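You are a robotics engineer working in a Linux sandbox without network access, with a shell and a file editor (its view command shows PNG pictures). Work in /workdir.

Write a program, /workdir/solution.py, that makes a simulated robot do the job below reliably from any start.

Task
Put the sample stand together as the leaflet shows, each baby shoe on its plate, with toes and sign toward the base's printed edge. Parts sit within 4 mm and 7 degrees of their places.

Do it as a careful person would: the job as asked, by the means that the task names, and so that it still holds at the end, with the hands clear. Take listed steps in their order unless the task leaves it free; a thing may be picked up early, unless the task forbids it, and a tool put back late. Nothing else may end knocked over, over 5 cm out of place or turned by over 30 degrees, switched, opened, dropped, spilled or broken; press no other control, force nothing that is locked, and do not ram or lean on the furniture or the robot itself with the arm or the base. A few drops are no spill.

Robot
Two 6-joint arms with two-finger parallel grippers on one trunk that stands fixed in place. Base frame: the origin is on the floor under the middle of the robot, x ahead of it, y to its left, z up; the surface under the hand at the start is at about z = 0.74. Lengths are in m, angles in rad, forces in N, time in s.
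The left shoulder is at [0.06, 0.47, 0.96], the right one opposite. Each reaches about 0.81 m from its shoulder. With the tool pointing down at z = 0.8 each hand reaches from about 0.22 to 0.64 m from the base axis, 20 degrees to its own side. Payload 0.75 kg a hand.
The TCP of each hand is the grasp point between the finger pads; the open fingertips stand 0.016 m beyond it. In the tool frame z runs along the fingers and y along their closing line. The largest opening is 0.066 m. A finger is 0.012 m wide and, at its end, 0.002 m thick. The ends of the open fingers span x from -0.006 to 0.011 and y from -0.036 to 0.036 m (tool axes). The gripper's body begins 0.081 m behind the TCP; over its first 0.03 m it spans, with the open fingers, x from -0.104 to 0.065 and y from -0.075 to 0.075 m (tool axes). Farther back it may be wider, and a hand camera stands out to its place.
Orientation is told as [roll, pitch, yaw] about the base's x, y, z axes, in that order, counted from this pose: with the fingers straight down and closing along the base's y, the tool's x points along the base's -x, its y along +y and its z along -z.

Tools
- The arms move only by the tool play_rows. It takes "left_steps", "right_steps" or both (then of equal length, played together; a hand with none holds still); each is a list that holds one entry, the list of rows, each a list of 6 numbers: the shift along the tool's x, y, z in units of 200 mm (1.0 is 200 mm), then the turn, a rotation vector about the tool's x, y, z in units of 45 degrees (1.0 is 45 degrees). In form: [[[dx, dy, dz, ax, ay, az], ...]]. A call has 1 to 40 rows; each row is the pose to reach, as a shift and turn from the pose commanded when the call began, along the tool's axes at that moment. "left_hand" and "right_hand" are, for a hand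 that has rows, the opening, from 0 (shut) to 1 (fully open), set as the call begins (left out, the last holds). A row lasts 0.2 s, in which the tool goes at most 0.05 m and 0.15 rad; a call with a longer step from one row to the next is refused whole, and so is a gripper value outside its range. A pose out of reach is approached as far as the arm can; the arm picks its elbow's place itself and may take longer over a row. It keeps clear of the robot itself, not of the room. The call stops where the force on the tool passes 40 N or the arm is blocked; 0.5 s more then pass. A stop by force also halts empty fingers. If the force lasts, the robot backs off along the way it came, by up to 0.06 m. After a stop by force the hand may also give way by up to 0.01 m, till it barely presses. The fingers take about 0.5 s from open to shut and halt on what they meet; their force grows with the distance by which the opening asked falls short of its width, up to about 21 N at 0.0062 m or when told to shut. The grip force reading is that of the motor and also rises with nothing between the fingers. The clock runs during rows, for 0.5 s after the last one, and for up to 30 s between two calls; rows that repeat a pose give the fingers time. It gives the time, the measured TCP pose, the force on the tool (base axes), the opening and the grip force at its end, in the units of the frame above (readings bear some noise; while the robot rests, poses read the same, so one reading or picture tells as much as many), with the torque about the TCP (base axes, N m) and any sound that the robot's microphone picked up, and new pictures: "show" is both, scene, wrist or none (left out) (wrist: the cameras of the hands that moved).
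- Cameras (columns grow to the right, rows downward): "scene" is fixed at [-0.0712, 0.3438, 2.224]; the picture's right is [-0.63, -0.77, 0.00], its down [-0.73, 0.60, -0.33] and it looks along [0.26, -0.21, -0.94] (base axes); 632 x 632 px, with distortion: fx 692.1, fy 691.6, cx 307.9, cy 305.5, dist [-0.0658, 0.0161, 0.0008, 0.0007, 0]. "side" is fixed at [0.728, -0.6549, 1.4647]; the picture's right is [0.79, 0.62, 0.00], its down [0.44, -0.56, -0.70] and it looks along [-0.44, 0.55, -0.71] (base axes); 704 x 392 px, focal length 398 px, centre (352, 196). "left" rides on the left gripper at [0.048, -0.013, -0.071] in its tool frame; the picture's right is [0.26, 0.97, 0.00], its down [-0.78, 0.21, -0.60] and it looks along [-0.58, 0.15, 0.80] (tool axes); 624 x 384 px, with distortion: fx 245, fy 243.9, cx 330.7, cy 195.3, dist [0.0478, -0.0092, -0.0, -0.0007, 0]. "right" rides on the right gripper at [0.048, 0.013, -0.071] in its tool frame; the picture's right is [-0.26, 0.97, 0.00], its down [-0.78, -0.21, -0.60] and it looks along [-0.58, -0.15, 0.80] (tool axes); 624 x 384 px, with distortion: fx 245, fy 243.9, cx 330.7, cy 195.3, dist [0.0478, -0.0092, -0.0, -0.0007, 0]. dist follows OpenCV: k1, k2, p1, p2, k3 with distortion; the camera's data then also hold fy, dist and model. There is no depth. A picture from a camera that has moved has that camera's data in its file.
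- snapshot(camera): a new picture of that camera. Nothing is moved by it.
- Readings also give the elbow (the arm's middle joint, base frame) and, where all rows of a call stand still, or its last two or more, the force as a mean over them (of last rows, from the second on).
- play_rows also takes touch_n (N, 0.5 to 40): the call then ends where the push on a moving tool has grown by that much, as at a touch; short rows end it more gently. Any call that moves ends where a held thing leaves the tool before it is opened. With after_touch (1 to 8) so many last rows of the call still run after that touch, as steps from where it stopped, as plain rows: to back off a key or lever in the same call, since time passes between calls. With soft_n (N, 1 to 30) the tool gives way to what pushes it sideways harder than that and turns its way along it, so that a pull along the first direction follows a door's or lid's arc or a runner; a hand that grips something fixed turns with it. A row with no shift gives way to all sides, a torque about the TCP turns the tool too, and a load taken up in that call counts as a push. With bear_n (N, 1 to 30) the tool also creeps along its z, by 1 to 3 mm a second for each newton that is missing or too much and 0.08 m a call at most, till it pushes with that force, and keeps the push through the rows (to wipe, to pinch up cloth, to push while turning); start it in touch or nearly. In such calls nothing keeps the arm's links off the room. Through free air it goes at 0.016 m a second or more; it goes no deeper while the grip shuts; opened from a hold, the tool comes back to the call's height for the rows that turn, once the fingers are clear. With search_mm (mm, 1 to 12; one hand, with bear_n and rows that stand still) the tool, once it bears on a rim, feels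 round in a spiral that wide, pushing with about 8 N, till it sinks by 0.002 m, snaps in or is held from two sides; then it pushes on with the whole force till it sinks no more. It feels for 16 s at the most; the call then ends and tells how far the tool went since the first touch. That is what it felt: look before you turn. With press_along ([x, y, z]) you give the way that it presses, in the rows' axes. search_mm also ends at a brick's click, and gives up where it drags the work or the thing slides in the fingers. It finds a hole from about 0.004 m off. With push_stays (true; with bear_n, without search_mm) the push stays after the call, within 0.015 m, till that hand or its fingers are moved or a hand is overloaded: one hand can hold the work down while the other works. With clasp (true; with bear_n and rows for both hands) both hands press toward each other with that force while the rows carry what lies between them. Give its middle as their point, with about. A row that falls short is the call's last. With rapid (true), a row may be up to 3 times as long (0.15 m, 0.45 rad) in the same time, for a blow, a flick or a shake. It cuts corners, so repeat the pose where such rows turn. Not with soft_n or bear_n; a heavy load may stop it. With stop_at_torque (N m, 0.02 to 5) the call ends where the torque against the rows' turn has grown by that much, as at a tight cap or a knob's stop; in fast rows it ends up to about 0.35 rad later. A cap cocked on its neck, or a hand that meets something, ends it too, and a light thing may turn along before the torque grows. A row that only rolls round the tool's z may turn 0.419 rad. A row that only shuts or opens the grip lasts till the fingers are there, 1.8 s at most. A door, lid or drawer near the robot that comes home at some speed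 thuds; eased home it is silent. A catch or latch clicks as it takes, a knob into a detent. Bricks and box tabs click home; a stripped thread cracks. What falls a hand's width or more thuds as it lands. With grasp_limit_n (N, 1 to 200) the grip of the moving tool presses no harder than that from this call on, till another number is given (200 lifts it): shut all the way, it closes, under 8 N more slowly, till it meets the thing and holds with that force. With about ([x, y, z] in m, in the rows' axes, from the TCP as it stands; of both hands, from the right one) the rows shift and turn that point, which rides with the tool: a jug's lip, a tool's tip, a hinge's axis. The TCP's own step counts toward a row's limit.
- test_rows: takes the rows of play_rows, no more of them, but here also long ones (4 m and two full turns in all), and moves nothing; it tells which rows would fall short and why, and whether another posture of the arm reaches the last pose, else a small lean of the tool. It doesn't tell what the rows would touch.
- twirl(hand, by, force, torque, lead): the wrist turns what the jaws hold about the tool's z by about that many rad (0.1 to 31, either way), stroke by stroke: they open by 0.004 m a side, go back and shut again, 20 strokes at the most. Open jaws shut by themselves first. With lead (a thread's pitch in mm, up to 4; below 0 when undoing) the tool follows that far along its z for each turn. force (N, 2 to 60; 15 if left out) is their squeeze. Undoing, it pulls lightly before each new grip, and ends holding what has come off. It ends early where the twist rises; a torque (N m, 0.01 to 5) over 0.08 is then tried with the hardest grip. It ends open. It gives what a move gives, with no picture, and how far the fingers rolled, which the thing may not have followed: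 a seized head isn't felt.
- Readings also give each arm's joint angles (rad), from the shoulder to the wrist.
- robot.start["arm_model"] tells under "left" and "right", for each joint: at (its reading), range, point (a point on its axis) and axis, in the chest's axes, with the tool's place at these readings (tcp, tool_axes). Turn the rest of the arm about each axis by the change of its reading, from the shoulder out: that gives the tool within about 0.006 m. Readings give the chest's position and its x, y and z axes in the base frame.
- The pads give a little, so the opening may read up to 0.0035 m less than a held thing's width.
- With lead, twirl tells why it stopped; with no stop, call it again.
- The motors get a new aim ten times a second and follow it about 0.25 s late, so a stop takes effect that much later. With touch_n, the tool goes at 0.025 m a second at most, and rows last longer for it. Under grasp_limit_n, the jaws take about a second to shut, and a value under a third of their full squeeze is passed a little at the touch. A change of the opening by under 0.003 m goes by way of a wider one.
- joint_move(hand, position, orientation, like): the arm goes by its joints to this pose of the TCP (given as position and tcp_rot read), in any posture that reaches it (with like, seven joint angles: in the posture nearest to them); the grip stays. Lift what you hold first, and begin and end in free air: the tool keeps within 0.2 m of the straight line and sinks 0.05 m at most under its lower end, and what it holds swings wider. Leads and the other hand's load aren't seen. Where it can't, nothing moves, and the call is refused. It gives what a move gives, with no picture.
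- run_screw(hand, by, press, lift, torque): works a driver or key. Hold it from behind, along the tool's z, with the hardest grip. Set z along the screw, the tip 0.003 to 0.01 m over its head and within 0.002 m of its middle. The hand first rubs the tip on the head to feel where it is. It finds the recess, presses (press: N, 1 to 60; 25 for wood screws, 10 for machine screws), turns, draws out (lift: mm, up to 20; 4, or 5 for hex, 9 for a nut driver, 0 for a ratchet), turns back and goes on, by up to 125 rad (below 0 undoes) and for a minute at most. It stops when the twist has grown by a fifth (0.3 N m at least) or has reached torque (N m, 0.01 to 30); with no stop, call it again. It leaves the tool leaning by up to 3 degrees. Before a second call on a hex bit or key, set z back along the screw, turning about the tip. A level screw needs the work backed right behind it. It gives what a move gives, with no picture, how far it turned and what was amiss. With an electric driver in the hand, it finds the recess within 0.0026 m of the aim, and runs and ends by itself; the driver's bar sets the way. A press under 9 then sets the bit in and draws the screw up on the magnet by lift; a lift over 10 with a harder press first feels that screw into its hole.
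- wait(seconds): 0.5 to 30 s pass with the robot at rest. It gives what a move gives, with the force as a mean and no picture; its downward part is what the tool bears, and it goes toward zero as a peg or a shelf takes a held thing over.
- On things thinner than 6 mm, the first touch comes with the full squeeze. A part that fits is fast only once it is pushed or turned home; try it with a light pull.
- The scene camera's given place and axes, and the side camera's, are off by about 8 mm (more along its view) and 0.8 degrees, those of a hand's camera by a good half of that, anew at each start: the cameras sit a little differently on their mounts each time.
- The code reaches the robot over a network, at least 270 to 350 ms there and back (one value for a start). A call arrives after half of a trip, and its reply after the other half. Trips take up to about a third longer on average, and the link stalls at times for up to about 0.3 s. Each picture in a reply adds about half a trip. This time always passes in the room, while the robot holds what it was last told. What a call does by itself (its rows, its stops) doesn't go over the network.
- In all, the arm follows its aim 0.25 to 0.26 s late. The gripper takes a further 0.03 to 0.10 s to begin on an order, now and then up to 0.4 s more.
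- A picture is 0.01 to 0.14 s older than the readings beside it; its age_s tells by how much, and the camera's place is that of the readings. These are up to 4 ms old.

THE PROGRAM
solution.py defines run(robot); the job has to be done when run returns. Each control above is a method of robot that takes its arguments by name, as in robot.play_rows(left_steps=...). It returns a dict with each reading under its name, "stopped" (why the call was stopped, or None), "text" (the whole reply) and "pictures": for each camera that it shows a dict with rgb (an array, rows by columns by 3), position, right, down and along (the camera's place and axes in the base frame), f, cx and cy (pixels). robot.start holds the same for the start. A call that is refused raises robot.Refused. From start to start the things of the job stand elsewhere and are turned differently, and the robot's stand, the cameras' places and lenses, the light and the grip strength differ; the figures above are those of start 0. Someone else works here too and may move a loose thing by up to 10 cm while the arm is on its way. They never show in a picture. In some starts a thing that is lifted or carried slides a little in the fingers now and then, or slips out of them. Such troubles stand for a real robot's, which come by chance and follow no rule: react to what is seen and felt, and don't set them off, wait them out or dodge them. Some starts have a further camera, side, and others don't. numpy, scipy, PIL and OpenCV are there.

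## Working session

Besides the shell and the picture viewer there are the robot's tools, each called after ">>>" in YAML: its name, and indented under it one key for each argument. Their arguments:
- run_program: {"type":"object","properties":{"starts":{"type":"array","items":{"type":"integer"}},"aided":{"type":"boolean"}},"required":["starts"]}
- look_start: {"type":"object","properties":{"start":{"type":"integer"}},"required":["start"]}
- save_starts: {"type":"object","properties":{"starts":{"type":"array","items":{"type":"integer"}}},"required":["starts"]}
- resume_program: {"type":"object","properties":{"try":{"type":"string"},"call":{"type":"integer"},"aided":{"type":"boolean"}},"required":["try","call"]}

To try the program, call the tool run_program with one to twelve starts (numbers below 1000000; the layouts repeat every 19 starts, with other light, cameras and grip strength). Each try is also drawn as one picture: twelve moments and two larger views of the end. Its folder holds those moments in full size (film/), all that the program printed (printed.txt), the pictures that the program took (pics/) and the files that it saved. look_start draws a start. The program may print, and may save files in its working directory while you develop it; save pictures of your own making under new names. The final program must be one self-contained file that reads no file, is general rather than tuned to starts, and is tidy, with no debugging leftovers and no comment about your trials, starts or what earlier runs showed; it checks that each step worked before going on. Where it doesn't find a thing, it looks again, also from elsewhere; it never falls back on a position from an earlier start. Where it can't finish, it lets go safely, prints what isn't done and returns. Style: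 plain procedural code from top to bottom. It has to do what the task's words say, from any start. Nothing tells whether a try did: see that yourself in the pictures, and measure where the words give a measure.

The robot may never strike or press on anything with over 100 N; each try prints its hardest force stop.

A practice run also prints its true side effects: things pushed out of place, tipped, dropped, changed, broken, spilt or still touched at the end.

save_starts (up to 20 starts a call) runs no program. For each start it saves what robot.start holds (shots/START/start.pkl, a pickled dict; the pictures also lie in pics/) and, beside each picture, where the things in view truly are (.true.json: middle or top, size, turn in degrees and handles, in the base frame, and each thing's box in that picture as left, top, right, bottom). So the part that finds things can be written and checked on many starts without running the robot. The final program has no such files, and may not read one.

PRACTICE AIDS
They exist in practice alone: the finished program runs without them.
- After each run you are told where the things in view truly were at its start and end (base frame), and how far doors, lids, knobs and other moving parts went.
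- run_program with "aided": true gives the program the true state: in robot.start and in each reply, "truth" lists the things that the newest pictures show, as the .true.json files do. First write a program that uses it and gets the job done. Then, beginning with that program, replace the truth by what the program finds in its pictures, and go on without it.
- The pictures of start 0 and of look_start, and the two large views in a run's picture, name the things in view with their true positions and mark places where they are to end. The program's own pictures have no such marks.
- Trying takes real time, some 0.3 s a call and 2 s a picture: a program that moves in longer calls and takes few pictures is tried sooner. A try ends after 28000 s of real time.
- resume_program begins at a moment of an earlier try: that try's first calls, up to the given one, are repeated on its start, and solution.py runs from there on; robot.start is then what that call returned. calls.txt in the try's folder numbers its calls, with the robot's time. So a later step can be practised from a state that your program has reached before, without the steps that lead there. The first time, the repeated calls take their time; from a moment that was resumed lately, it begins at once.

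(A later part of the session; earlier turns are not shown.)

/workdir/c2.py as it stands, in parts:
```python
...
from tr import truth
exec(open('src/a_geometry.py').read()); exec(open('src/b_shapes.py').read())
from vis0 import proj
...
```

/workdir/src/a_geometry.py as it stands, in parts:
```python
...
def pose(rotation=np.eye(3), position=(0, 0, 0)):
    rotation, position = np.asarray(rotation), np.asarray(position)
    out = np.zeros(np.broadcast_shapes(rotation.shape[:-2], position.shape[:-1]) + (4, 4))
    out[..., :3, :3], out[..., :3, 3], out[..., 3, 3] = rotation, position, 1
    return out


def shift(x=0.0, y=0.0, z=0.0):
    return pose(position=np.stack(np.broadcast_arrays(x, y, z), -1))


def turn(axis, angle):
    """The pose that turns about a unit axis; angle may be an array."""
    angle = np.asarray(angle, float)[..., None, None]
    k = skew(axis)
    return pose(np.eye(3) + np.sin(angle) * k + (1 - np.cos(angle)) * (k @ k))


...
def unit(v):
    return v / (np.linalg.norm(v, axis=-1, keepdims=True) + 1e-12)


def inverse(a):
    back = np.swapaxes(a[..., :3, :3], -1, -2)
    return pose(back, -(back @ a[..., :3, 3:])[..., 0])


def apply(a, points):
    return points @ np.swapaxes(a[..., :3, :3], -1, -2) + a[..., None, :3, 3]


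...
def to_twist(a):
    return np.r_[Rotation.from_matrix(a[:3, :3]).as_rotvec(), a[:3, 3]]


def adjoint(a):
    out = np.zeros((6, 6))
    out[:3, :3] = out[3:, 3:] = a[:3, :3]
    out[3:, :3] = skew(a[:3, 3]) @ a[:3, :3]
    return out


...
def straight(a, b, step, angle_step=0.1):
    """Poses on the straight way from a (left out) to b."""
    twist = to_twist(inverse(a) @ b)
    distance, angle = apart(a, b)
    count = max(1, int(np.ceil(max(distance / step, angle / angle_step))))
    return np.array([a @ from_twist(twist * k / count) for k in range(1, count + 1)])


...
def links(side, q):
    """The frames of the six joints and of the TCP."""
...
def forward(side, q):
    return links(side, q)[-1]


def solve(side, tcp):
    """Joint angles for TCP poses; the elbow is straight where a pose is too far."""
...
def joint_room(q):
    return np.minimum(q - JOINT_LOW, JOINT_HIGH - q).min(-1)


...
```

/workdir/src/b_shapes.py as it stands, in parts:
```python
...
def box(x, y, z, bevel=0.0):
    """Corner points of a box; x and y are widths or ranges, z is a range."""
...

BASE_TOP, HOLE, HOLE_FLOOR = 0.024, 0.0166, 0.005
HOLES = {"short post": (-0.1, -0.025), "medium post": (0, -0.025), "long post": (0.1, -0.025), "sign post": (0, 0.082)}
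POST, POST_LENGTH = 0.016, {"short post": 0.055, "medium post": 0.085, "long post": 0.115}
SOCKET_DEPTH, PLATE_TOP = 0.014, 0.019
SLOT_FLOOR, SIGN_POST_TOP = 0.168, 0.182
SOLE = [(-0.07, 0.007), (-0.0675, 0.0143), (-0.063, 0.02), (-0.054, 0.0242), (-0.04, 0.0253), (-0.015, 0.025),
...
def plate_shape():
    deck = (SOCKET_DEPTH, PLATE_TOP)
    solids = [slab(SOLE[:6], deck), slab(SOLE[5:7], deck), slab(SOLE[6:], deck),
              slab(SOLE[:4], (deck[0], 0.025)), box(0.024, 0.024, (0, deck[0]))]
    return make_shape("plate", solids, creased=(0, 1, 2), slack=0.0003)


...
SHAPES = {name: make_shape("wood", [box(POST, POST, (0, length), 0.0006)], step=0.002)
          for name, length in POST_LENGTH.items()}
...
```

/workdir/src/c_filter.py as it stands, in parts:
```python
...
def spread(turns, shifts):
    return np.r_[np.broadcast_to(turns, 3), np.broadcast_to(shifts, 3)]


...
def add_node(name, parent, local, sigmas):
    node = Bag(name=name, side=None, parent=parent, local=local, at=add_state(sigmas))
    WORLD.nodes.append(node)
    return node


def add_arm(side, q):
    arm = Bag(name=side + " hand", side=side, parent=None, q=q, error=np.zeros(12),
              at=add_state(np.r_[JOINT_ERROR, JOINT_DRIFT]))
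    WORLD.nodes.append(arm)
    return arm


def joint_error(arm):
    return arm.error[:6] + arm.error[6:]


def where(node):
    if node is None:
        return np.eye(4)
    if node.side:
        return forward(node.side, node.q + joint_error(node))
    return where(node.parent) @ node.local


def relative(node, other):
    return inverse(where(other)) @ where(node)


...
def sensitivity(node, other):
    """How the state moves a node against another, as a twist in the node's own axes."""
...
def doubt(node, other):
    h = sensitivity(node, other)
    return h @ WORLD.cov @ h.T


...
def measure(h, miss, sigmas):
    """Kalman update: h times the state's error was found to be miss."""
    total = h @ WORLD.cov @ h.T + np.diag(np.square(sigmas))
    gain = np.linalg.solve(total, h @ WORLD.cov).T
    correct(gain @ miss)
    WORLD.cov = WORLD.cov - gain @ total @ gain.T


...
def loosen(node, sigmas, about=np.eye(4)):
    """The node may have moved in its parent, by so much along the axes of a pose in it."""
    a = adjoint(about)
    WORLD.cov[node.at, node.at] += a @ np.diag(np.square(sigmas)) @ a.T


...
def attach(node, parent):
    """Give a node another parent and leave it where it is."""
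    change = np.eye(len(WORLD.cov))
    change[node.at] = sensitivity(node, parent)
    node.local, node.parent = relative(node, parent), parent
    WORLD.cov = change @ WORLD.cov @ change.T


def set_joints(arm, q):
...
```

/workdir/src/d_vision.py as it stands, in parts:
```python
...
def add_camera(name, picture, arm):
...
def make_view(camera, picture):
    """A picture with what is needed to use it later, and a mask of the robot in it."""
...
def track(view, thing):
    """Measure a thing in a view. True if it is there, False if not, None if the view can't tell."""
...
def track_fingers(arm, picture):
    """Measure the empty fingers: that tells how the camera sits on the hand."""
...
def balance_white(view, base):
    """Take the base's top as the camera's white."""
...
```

View /workdir/v/a.png

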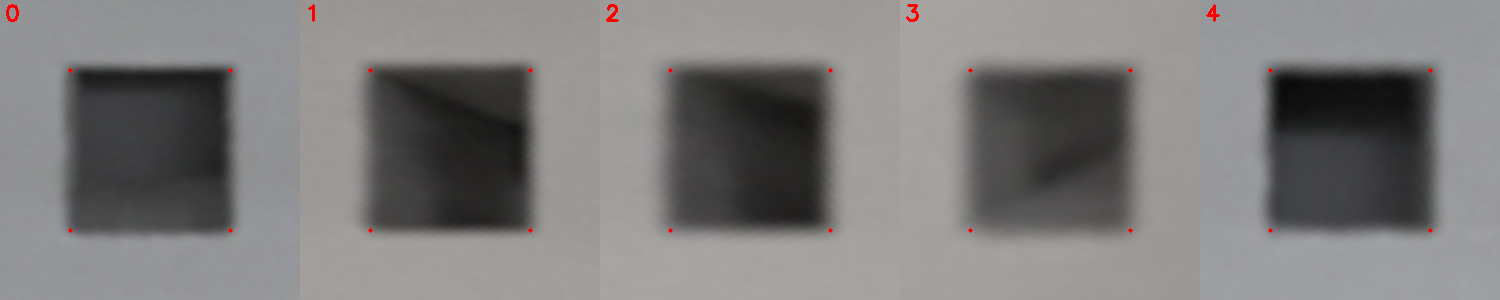

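```bash
cd /workdir; python - <<'E'
s=open('src/b_shapes.py').read()
s=s.replace("0.024, 0.0166, 0.005","0.024, 0.0168, 0.005").replace("SIGN_POST_TOP = 0.168","SIGN_POST_TOP = 0.17").replace("0.00325","0.0033").replace("box(0.024, 0.024,","box(0.022, 0.022,")
open('src/b_shapes.py','w').write(s)
E
cat > src/f_motion.py <<'E'
# ---------------------------------------------------------------- moving the arms
# The joints are soft and stick, so each is aimed past its goal by the lag that it has
# shown in that direction. The shoulder's lag grows with the reach.

OPENING = 0.066
JOINT_LAG = np.array([(-0.002, -0.027, -0.015, -0.003, -0.004, -0.0035), (0.002, -0.003, 0.0005, 0.003, 0.004, 0.0035)])


class Trouble(Exception):
    """A step didn't work."""


def read_pose(reply, side):
    return pose(Rotation.from_euler("xyz", reply[side + "_tcp_rot"]).as_matrix(), reply[side + "_position"]) @ TOOL_DOWN


def note(reply):
    for side, arm in WORLD.arms.items():
        set_joints(arm, solve(side, read_pose(reply, side)))
        arm.width = reply[side + "_grip_width"]
    return reply


def true_joints(arm):
    return arm.q + joint_error(arm)


def lag_scale(arm, q):
    frames = links(arm.side, q)
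    out = [np.hypot(*(frames[j][:2, 3] - SHOULDER[arm.side][:2])) for j in (2, 3, 6)]
    return np.array([1, 0.25 + 0.75 * np.dot(out, (0.35, 0.5, 0.15)) / 0.35, 1, 1, 1, 1])


def play(arm, aims, **extra):
    """Send joint aims as rows, in as many calls as it takes."""
    poses = [arm.aim]
    for aim in aims:
        poses += list(straight(poses[-1], forward(arm.side, aim), 0.048, 0.14))
    for first in range(1, len(poses), 40):
        part, last = poses[first:first + 40], first + 40 >= len(poses)
        twists = [to_twist(inverse(arm.aim) @ p) for p in part]
        rows = [[*map(float, t[3:] / 0.2), *map(float, t[:3] / (np.pi / 4))] for t in twists]
        options = {key: value for key, value in extra.items() if last or key != "show"}
        reply = note(WORLD.robot.play_rows(**{arm.side + "_steps": [rows]}, **options))
        arm.aim = part[-1]
        if reply["stopped"]:
            arm.aim, arm.in_step = read_pose(reply, arm.side), False
            raise Trouble(f"the {arm.name} was stopped: {reply['stopped']}")
    return reply


def follow(arm, path, opening=None, rest=2, free=True, **extra):
    """Lead the arm through true joint angles. In free air, learn from where it arrives."""
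    q, aims = arm.q, []
    lead = solve(arm.side, arm.aim) - q
    way = np.zeros(6)
    for goal in np.asarray(path) - joint_error(arm):
        low, high = arm.lag * lag_scale(arm, goal)
        way = np.sign(goal - q) * (np.abs(goal - q) > 0.0003)
        idle = np.clip(lead, 0.8 * low + 0.2 * high, 0.2 * low + 0.8 * high)
        lead = np.where(way > 0, high, np.where(way < 0, low, idle))
        aims.append(goal + lead)
        q = np.where(way != 0, goal, q)
    if opening is not None:
        extra[arm.side + "_hand"] = float(np.clip(opening / OPENING, 0, 1))
    reply = play(arm, aims + aims[-1:] * rest, **extra)
    if free:
        miss = np.clip(goal - arm.q, -0.006, 0.006) / lag_scale(arm, goal)
        arm.lag += 0.25 * miss * (np.array([way < 0, way > 0]) + 0.3 * (way != 0))
        arm.lag[1] = np.maximum(arm.lag[1], arm.lag[0] + 0.4 * (JOINT_LAG[1] - JOINT_LAG[0]))
    return reply


def glide(arm, goals, step=0.01, **options):
    """Move the hand in straight lines through these poses."""
    poses = [where(arm)]
    for goal in goals:
        poses += list(straight(poses[-1], goal, step, min(0.1, step * 8)))
    path = solve(arm.side, np.array(poses[1:]))
    if joint_room(path).min() < -0.12:
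        raise Trouble(f"the {arm.name} can't reach")
    return follow(arm, path, **options)


def settle(arm, goal, point=0 * Z, within=0.0004, tries=5, **options):
    """Bring the hand to a pose, and go on correcting till a point of it is on the spot."""
    for _ in range(tries):
        glide(arm, [goal], **options)
        miss = apply(where(arm), point[None])[0] - apply(goal, point[None])[0]
        if np.hypot(*miss[:2]) < within and abs(miss[2]) < within * 2.5:
            break


def set_fingers(arm, opening, **extra):
    """Open or shut the fingers with the arm at ease."""
    aim = arm.q + arm.lag.mean(0) * lag_scale(arm, arm.q)
    return play(arm, [aim] * 5, **{arm.side + "_hand": float(np.clip(opening / OPENING, 0, 1))}, **extra)


def get_in_step(arm):
    """After a stop the robot's aim isn't known: give it one in absolute terms."""
    aim = forward(arm.side, arm.q + arm.lag.mean(0) * lag_scale(arm, arm.q))
    angles = Rotation.from_matrix((aim @ TOOL_DOWN)[:3, :3]).as_euler("xyz")
    note(WORLD.robot.joint_move(hand=arm.side, position=aim[:3, 3].tolist(), orientation=angles.tolist()))
    arm.aim, arm.in_step = aim, True


E
cat > dev.py <<'E'
import pickle,glob,time,sys
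np.set_printoptions(precision=1,suppress=True,linewidth=170)
NM={'stand base':'base','shoe plate':'plate','purple sign':'sign','sign block':'block','post rack':'rack','yellow baby shoe':'yellow shoe','pink baby shoe':'pink shoe','light blue baby shoe':'blue shoe'}
U=np.array([57.3,57.3,57.3,1e3,1e3,1e3])
def tpose(t):
    n=NM.get(t['name'],t['name']); s=SHAPES[n]; c=(s.low+s.high)/2
    P=pose(position=t['centre'])@turn(Z,np.radians(t['yaw']))@pose(position=-c)
    if P[2,3]<.747: P[2,3]=.746 if n=='sign' else .745 if P[2,3]>.743 else .74
    return n,P
def overlay(view,fits,sc=2):
    im=cv2.resize((255*(view.rgb/255.)**.7).astype(np.uint8),None,fx=sc,fy=sc,interpolation=cv2.INTER_CUBIC)
    for f in fits:
        if f is None: continue
        for u,w in zip(f.lines.pixels,f.worth):
            cv2.circle(im,tuple(int(x) for x in np.round(((u+.5)*sc-.5)*16)),14,(0,255,0) if w>.4 else (0,80,255) if w>.12 else (255,0,0),-1,cv2.LINE_AA,4)
    return im
E
cat > ex.py <<'E'
import glob
for f in sorted(glob.glob('/workdir/src/[a-f]_*.py')): exec(compile(open(f).read(),f,'exec'))
exec(open('/workdir/dev.py').read())
N=[0]
def begin(robot):
    WORLD.robot=robot; WORLD.cov=np.zeros((0,0)); WORLD.nodes=[]; WORLD.cameras={}; WORLD.arms={}; WORLD.things={}
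    for h in SIDES:
        a=WORLD.arms[h]=add_arm(h,solve(h,read_pose(robot.start,h))); a.camera=add_camera(h,robot.start['pictures'][h],a); a.lag=JOINT_LAG.copy(); a.width=robot.start[h+'_grip_width']
        track_fingers(a,robot.start['pictures'][h])
    for h,a in WORLD.arms.items():
        get_in_step(a); r=glide(a,[shift(.33,.25 if h=='left' else -.4,1.06)@turn(Y,-.3)@TOOL_DOWN],.03,opening=.035,show='wrist'); track_fingers(a,r['pictures'][h])
    k=0
    for t in robot.start['truth']:
        if 'size' not in t or t['name']=='leaflet': continue
        n,P=tpose(t); key=n
        if n=='plate': key=n+str(k); k+=1
        th=WORLD.things[key]=add_node(key,None,P,spread((.002,.002,.02),(.003,.003,.0003))); th.shape=SHAPES[n]; th.known=True
def look(a,*show,tag=None):
    r=note(WORLD.robot.snapshot(camera=a.side)) if 0 else WORLD.robot.snapshot(camera=a.side)
    if a.side+'_position' in r: note(r)
    v=make_view(a.camera,r['pictures'][a.side]); F=[]; o=''
    for th in sorted(WORLD.things.values(),key=lambda t:np.linalg.norm(relative(t,v.camera)[:3,3])-(t.name=='base')):
        if th.name in('block','leaflet') or np.linalg.norm(relative(th,v.camera)[:3,3])>.4: continue
        ok=track(v,th); F.append(th.fit)
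        if th.name=='base' and ok: balance_white(v,th)
        if th in show:
            o+=f' {th.name} {ok}'+(f' {th.fit.support:.2f}' if th.fit else '')
            c=apply(where(th),(th.shape.low+th.shape.high)[None]/2)[0]
            tt=[t for t in r.get('truth',[]) if th.name.startswith(NM.get(t['name'],t['name'])) and 'size' in t]
            if tt: t=min(tt,key=lambda t:np.linalg.norm(t['centre']-c)); o+=f" true {t['centre']} {t['yaw']} {t['tilt']} est-true {(c-t['centre'])*1e3}"
    if tag: N[0]+=1; cv2.imwrite(f'o{N[0]:02d}_{tag}.png',overlay(v,F)[::-1,::-1,::-1]); print(N[0],tag,o)
def grasp_pose(P,z,yaw,pitch,y=0): return P@shift(y=y,z=z)@turn(Z,np.radians(yaw))@turn(Y,-np.radians(pitch))@TOOL_DOWN@shift(x=-.003,z=-.008)
def pick(a,th,G,op):
    glide(a,[shift(z=1.03-where(a)[2,3])@where(a),shift(z=1.03-(where(th)@G)[2,3])@where(th)@G],.03,opening=op); look(a,th)
    glide(a,[shift(z=.05)@where(th)@G],.02); look(a,th); settle(a,where(th)@G,tries=3,within=.0007); look(a,th,tag='at')
    set_fingers(a,0); print('width',a.width); attach(th,a); loosen(th,spread(.03,(.0003,.002,.0003)),inverse(th.local))
    g=inverse(th.local); e=to_twist(inverse(G)@g); measure(-adjoint(inverse(g))[[0,2,4]]@sensitivity(th,a),-e[[0,2,4]],[.01,.01,.0005])
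    glide(a,[shift(z=.03)@where(a)],.004); glide(a,[shift(z=1.03-where(a)[2,3])@where(a)],.02); look(a,th,tag='lift'); print('inhand',to_twist(inverse(G)@inverse(th.local))*U)
def insert(a,th,host,seat,depth,theta,sgn,e=.0015):
    E=lambda:where(host)@seat@shift(z=depth)
    off=lambda:to_twist(inverse(E())@where(th))*U
    def at(x,z,t): return E()@shift(x*sgn,x*sgn,z)@turn(unit(Y-X),t)@inverse(th.local)
    glide(a,[shift(z=1.05-at(0,0,0)[2,3])@at(0,0,0)],.03); look(a,th,host)
    glide(a,[shift(x=.03)@at(0,.03,0)],.02); loosen(th,spread((.003,.02,.003),(.0003,.0002,.001)),inverse(th.local)); look(a,th,host,tag='beside')
    for k in range(4):
        dip=.0113*np.sin(theta)
        glide(a,[at(-e,dip+.008,theta)]); look(a,th,host)
        settle(a,at(-e,dip+.002,theta),th.local[:3,3]); look(a,th,host,tag='hover'); print('hover',off(),np.sqrt(np.diag(doubt(th,host)))*U)
        settle(a,at(-e,dip+.002,theta),th.local[:3,3]); print('hover',off())
        glide(a,[at(-e,-.0005,theta)],.001,free=False); print('dip',off())
        glide(a,[at(.001,-.002,theta)],.0007,free=False); print('slide',off())
        glide(a,[at(.0005,-.004,theta)],.001,free=False); print('sink',off())
        z=off()[5]; loosen(th,spread((.005,.02,.005),.0003),inverse(th.local)); look(a,th,host,tag='sink'); print('seen',off())
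        if off()[5]<-2: break
    else: raise Trouble('miss')
    glide(a,[at(0,-.007,0)],.002,free=False); print('upright',off())
    glide(a,[at(0,-depth-.002,0)],.002,free=False); print('down',off()); loosen(th,spread((.005,.02,.005),.001),inverse(th.local)); look(a,th,host,tag='down'); print('seen',off())
    glide(a,[at(0,-depth-.004,0)],.002,free=False); print('press',off())
    set_fingers(a,a.width+.014); attach(th,host); loosen(th,spread(.03,(.0005,.0005,.002)))
    glide(a,[where(a)@shift(z=-.04)]); look(a,th,host,tag='free'); print('free',off())
E
cat > solution.py <<'E'
exec(open('/workdir/ex.py').read())
def run(robot):
    begin(robot); a=WORLD.arms['left']; T=WORLD.things; b=T['base']
    for p,yaw,pit in(((.3,.15,1.0),0,0),((.36,.2,1.0),-1.2,-.2),((.36,.05,1.0),.5,.2)):
        glide(a,[shift(*p)@turn(Z,yaw)@turn(Y,pit)@TOOL_DOWN],.03); look(a,b)
    for n,yaw in(('medium post',90),('long post',90)):
        th=T[n]; pick(a,th,grasp_pose(np.eye(4),POST_LENGTH[n]-.018,yaw,20),.04)
        insert(a,th,b,shift(*HOLES[n],HOLE_FLOOR),BASE_TOP-HOLE_FLOOR,.14,1)
    th=T['plate2']; pick(a,th,grasp_pose(np.eye(4),.0165,90,15,-.01)@shift(z=-.002),.066)
    insert(a,th,T['medium post'],shift(z=.085-SOCKET_DEPTH)@turn(Z,np.pi*0),SOCKET_DEPTH,.14,-1)
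E
```

```text
(no output)
```

>>> run_program:
  starts: [16]
  aided: true

```text
start 16: the program crashed; ended at 285 s after 159 calls; force stops 0; side effects: stand plate is still touched; picture: runs/011_start16/film.png
truly, at the start (base frame, m): stand base middle [0.328, 0.088, 0.752], turned -93.0 degrees; short post middle [0.458, 0.526, 0.767], turned -167.0 degrees; shoe plate middle [0.372, 0.546, 0.752], turned -170.0 degrees; yellow baby shoe middle [0.299, -0.23, 0.773], turned -100.0 degrees; medium post middle [0.564, 0.252, 0.787], turned -103.0 degrees; shoe plate middle [0.351, 0.406, 0.752], turned -97.0 degrees; pink baby shoe middle [0.384, -0.362, 0.773], turned -82.0 degrees; long post middle [0.587, 0.35, 0.802], turned -103.0 degrees; shoe plate middle [0.302, 0.306, 0.752], turned -101.0 degrees; light blue baby shoe middle [0.3, -0.137, 0.773], turned -88.0 degrees; sign post middle [0.443, 0.3, 0.831], turned -167.0 degrees; purple sign middle [0.455, -0.166, 0.781], turned -110.0 degrees; shoe strap middle [0.306, -0.232, 0.79], turned to -0.0 degrees (shut 0.0, open 110.0); shoe strap middle [0.391, -0.361, 0.79], turned to -0.0 degrees (shut 0.0, open 110.0); shoe strap middle [0.308, -0.137, 0.79], turned to -0.0 degrees (shut 0.0, open 110.0); sign block middle [0.455, -0.166, 0.749], turned -110.0 degrees
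truly, at the end (base frame, m): stand base middle [0.328, 0.088, 0.752], turned -93.0 degrees; short post middle [0.458, 0.526, 0.767], turned -167.0 degrees; shoe plate middle [0.372, 0.546, 0.752], turned -170.0 degrees; yellow baby shoe middle [0.299, -0.23, 0.773], turned -100.0 degrees; medium post middle [0.303, 0.09, 0.788], turned -93.0 degrees; shoe plate middle [0.351, 0.406, 0.752], turned -97.0 degrees; pink baby shoe middle [0.384, -0.362, 0.773], turned -82.0 degrees; long post middle [0.298, -0.011, 0.803], turned -93.0 degrees; shoe plate middle [0.307, 0.088, 0.843], turned -93.0 degrees; light blue baby shoe middle [0.3, -0.137, 0.773], turned -88.0 degrees; sign post middle [0.443, 0.3, 0.831], turned -167.0 degrees; purple sign middle [0.455, -0.166, 0.781], turned -110.0 degrees; shoe strap middle [0.308, -0.137, 0.79], turned to -0.0 degrees (shut 0.0, open 110.0); shoe strap middle [0.391, -0.361, 0.79], turned to -0.0 degrees (shut 0.0, open 110.0); sign block middle [0.455, -0.166, 0.749], turned -110.0 degrees; shoe strap middle [0.306, -0.232, 0.79], turned to -0.0 degrees (shut 0.0, open 110.0)
truly, parts that move: shoe strap turns from 0 (shut) to 110 (open) degrees: -0 at the start, -0 to -0 on the way, -0 at the end; shoe strap turns from 0 (shut) to 110 (open) degrees: -0 at the start, -0 to -0 on the way, -0 at the end; shoe strap turns from 0 (shut) to 110 (open) degrees: -0 at the start, -0 to -0 on the way, -0 at the end
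1.6  1.2  0.4]
19 sink  plate2 True 0.82 true [0.305, 0.086, 0.843] -94.0 6 est-true [-1.2  1.3  0.5] medium post None true [0.302, 0.089, 0.788] -94.0 1 est-true [0.  1.  0.2]
seen [-5.   5.4 -0.5  1.6  0.7  0.4]
20 hover  plate2 True 0.81 true [0.307, 0.086, 0.845] -94.0 6 est-true [-1.9  0.2  1.3] medium post None true [0.303, 0.09, 0.788] -93.0 0 est-true [-1.   0.   0.2]
hover [-5.7  5.7 -0.4  2.5  2.2  3.1] [0.3 0.4 0.6 0.4 0.5 0.5]
hover [-5.8  5.7  0.   1.8  1.6  3. ]
dip [-5.5  5.8  0.1  1.2  1.9  0.8]
slide [-5.4  5.7  0.  -0.3 -0.7  0.8]
sink [-5.4  5.3 -0.   0.3 -0.4  0.3]
21 sink  plate2 True 0.81 true [0.304, 0.088, 0.843] -93.0 6 est-true [-1.2  0.5  0.7] medium post None true [0.302, 0.09, 0.788] -94.0 1 est-true [-0.   0.1  0.2]
seen [-5.4  5.4 -0.1  0.5 -0.3  0.6]
22 hover  plate2 True 0.80 true [0.306, 0.087, 0.845] -93.0 6 est-true [-1.3  0.4  1.6] medium post None true [0.303, 0.089, 0.788] -93.0 0 est-true [-1.   1.1  0.2]
hover [-5.7  5.7  0.   1.5  1.6  3.5] [0.3 0.4 0.6 0.4 0.5 0.5]
hover [-5.7  5.8  0.   1.1  1.4  3.6]
dip [-5.4  5.5 -0.   2.3  1.9  0.9]
slide [-5.5  5.2  0.   0.5 -0.4  0.8]
sink [-5.1  5.2 -0.   0.9  0.3  0.7]
23 sink  plate2 True 0.80 true [0.305, 0.087, 0.842] -93.0 6 est-true [-1.6  1.   1.8] medium post None true [0.303, 0.089, 0.788] -94.0 1 est-true [-1.   1.1  0.2]
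seen [-5.2  5.2 -0.   1.   0.4  0.7]
24 hover  plate2 True 0.80 true [0.307, 0.086, 0.846] -93.0 6 est-true [-2.4  0.9  1.3] medium post None true [0.303, 0.09, 0.788] -93.0 0 est-true [-1.1  0.2  0.2]
hover [-5.7  5.7  0.   1.9  1.6  4.2] [0.3 0.4 0.6 0.4 0.4 0.5]
hover [-5.7  5.7  0.   1.6  1.7  4.4]
dip [-5.5  5.6  0.   1.1  2.4  1. ]
slide [-5.3  5.4  0.1  0.1  0.1  1.4]
sink [-5.1  5.2 -0.1  0.3  2.1  0.9]
25 sink  plate2 True 0.80 true [0.307, 0.088, 0.843] -93.0 6 est-true [-2.   0.6  1.2] medium post None true [0.303, 0.09, 0.788] -93.0 1 est-true [-1.1  0.2  0.2]
seen [-5.   5.2 -0.1  0.4  1.9  1. ]
Traceback (most recent call last):
  File "solution.py", line 10, in run
    insert(a,th,T['medium post'],shift(z=.085-SOCKET_DEPTH)@turn(Z,np.pi*0),SOCKET_DEPTH,.14,-1)
    ~~~~~~^^^^^^^^^^^^^^^^^^^^^^^^^^^^^^^^^^^^^^^^^^^^^^^^^^^^^^^^^^^^^^^^^^^^^^^^^^^^^^^^^^^^^^
  File "<string>", line 55, in insert
<run_path>.Trouble: miss
```

```bash
cd /workdir; head -c 5000 runs/011*/printed.txt
```

```text
1 at  medium post True 0.77 true [0.564, 0.252, 0.787] -103.0 0 est-true [-0.8  0.8  0.5]
width 0.0148
2 lift  medium post True 0.87 true [0.564, 0.251, 0.997] -102.0 1 est-true [-0.3  0.4 -0.8]
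inhand [ 0.2  0.2 -0.   1.2 -0.   1.9]
3 beside  base True 0.83 true [0.328, 0.088, 0.752] -93.0 0 est-true [-1.4  0.2 -0.1] medium post True 0.86 true [0.332, 0.089, 0.837] -93.0 0 est-true [-0.4  0.7 -0.6]
4 hover  base True 0.81 true [0.328, 0.088, 0.752] -93.0 0 est-true [-1.2  0.6 -0.1] medium post True 0.86 true [0.305, 0.086, 0.81] -93.0 8 est-true [-0.4  1.4 -1.1]
hover [-5.8  5.5 -0.  -1.7 -1.4  3. ] [0.4 0.1 0.4 0.2 0.3 0.4]
hover [-5.7  5.7 -0.3 -1.2 -1.   3.8]
dip [-5.6  5.5 -0.2 -1.1 -1.1  0.7]
slide [-5.8  5.7 -0.  -0.7  0.7 -1.8]
sink [-5.8  5.8  0.2 -0.6  0.7 -3.1]
5 sink  base True 0.82 true [0.328, 0.088, 0.752] -93.0 0 est-true [-1.2  0.7 -0.1] medium post True 0.85 true [0.307, 0.085, 0.803] -93.0 8 est-true [-0.2  0.9 -0.3]
seen [-5.6  5.7  0.1 -0.3  1.1 -3.3]
upright [-0.   0.1  0.  -0.3  0.7 -6.6]
down [  0.1   0.1   0.2  -0.4   1.3 -18.7]
6 down  base True 0.76 true [0.328, 0.088, 0.752] -93.0 0 est-true [-1.2  0.7 -0.1] medium post True 0.82 true [0.303, 0.089, 0.788] -93.0 0 est-true [ 0.4  1.  -0.2]
seen [  0.8   0.1   0.2  -0.1   2.1 -18.6]
press [  0.6   0.1  -0.1  -0.1   2.4 -18.7]
7 free  base True 0.76 true [0.328, 0.088, 0.752] -93.0 0 est-true [-1.3  0.7 -0. ] medium post True 0.90 true [0.303, 0.089, 0.788] -93.0 0 est-true [ 1.1  1.2 -1. ]
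free [  1.2  -0.   -0.2  -0.2   3.1 -19.6]
8 at  long post True 0.82 true [0.587, 0.35, 0.802] -103.0 0 est-true [-0.7  1.5  0.5]
width 0.0149
9 lift  long post True 0.84 true [0.583, 0.352, 0.982] -103.0 1 est-true [-0.4  2.  -0.5]
inhand [ 0.2 -0.1 -0.1  0.9 -0.   0.1]
10 beside  base True 0.85 true [0.328, 0.088, 0.752] -93.0 0 est-true [-1.4  0.9 -0.1] long post True 0.82 true [0.326, -0.009, 0.852] -94.0 0 est-true [-0.3  1.6 -0.1]
11 hover  base True 0.78 true [0.328, 0.088, 0.752] -93.0 0 est-true [-1.2  0.4 -0. ] long post True 0.74 true [0.3, -0.014, 0.825] -93.0 8 est-true [-0.6  0.6 -0.6]
hover [-5.9  5.9  0.2 -2.6 -2.8  3.5] [0.3 0.1 0.4 0.2 0.4 0.5]
hover [-5.6  5.4  0.1 -0.7 -1.3  4.2]
dip [-5.5  5.5 -0.  -1.8 -1.1 -0.2]
slide [-5.6  5.9 -0.2 -0.6  0.8 -1.9]
sink [-5.8  6.1  0.1 -0.9  0.5 -5.2]
12 sink  base True 0.76 true [0.328, 0.088, 0.752] -93.0 0 est-true [-1.2  0.4 -0. ] long post True 0.77 true [0.303, -0.016, 0.816] -93.0 8 est-true [-0.1  0.3 -0.2]
seen [-5.1  5.9  0.2 -0.6  1.5 -5.4]
upright [ 0.1  0.2  0.2 -0.4  1.7 -7.2]
down [  0.2   0.2   0.2  -0.3   1.9 -18.2]
13 down  base True 0.85 true [0.328, 0.088, 0.752] -93.0 0 est-true [-1.2  0.4 -0. ] long post True 0.83 true [0.298, -0.011, 0.803] -93.0 0 est-true [0.5 0.7 0.3]
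seen [  0.6   0.1   0.1   0.2   2.5 -18.2]
press [  0.4   0.   -0.2   0.2   2.6 -18.2]
14 free  base True 0.78 true [0.328, 0.088, 0.752] -93.0 0 est-true [-1.3  0.3 -0. ] long post True 0.83 true [0.298, -0.011, 0.803] -93.0 0 est-true [ 0.6  0.8 -0.5]
free [  1.4  -0.   -0.4  -0.    3.7 -19. ]
15 at  plate2 True 0.61 true [0.302, 0.306, 0.752] -101.0 0 est-true [-0.8  0.4  0.7]
width 0.0523
16 lift  plate2 True 0.87 true [0.303, 0.305, 1.015] -100.0 0 est-true [-0.9  0.7 -0.1]
inhand [ 0.7 -0.3 -0.5 -1.6 -0.3 -0. ]
17 beside  plate2 True 0.86 true [0.332, 0.089, 0.871] -94.0 2 est-true [-1.2  0.8  1. ] medium post None true [0.303, 0.089, 0.788] -93.0 0 est-true [-0.9  0.9  0.2]
18 hover  plate2 True 0.83 true [0.306, 0.086, 0.847] -93.0 7 est-true [-1.5  0.8  1. ] medium post None true [0.303, 0.089, 0.788] -93.0 0 est-true [-1.   1.   0.2]
hover [-5.7  5.8  0.   1.9  1.5  5. ] [0.3 0.4 0.6 0.4 0.5 0.5]
hover [-5.6  5.5 -0.1  1.8  1.7  3.6]
dip [-5.4  5.6 -0.   1.8  2.8  1. ]
slide [-5.5  5.1  0.2  1.  -0.2  1. ]
sink [-4.9  5.2 -0.4  1.6  1.2  0.4]
19 sink  plate2 True 0.82 true [0.305, 0.086, 0.843] -94.0 6 est-true [-1.2  1.3  0.5] medium post None true [0.302, 0.089, 0.788] -94.0 1 est-true [0.  1.  0.2]
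seen [-5.   5.4 -0.5  1.6  0.7  0.4]
20 hover  plate2 True 0.81 true [0.307, 0.086, 0.845] -94.0 6 est-true [-1.9  0.2  1.3] medium post None true [0.303, 0.09, 0.788] -93.0 0 est-true [-1.   0.   0.2]
hover [-5.7  5.7 -0.4  2.5  2.2  3.1] [0.3 0.4 0.6 0.4 0.5 0.5]
hover [-5.8  5.7  0.   1.8  1.6  3. ]
dip [-5.5  5.8  0.1  1.2  1.9  0.8]
slide [-5.4  5.7  0.  -0.3 -0.7  0.8]
sink [-5.4  5.3 -0.   0.3 -0.4  0.3]
21 sink  plate2 True 0.81 true [0.304, 0.088, 0.843] -93.0 6 est-true [-1.2  0.5  0.7] medium post None true [0.302, 0.09, 0.788] -94.0 1 est-true [-0.   0.1  0.2]
seen [-5.4  5.4 -0.1  0.5 -0.3  0.6]
22 hover  plate2 True 0.80 true [0.306, 0.087, 0.845] -93.0 6 est-true [-1.3  0.4  1.6] medium post None true [0.303, 0.089, 0.788] -93.0 0 est-true [-1.   1.1  0.2]
hover [-5.7  5.7  0.   1.5  1.6  3.5] [0.3 0.4 0.6 0.4 0.5 0.5]
hover [-5.7  5.8  0.   1.1  1.4  3.6]
dip [-5.4  5.5 -0.   2.3  1.9  0.9]
slide [-5.5  5.2  0.   0.5 -0.4  0.8]
sink [-5.1  5.2 -0.   0.9  0.3  0.7]
23 sink  pla
```

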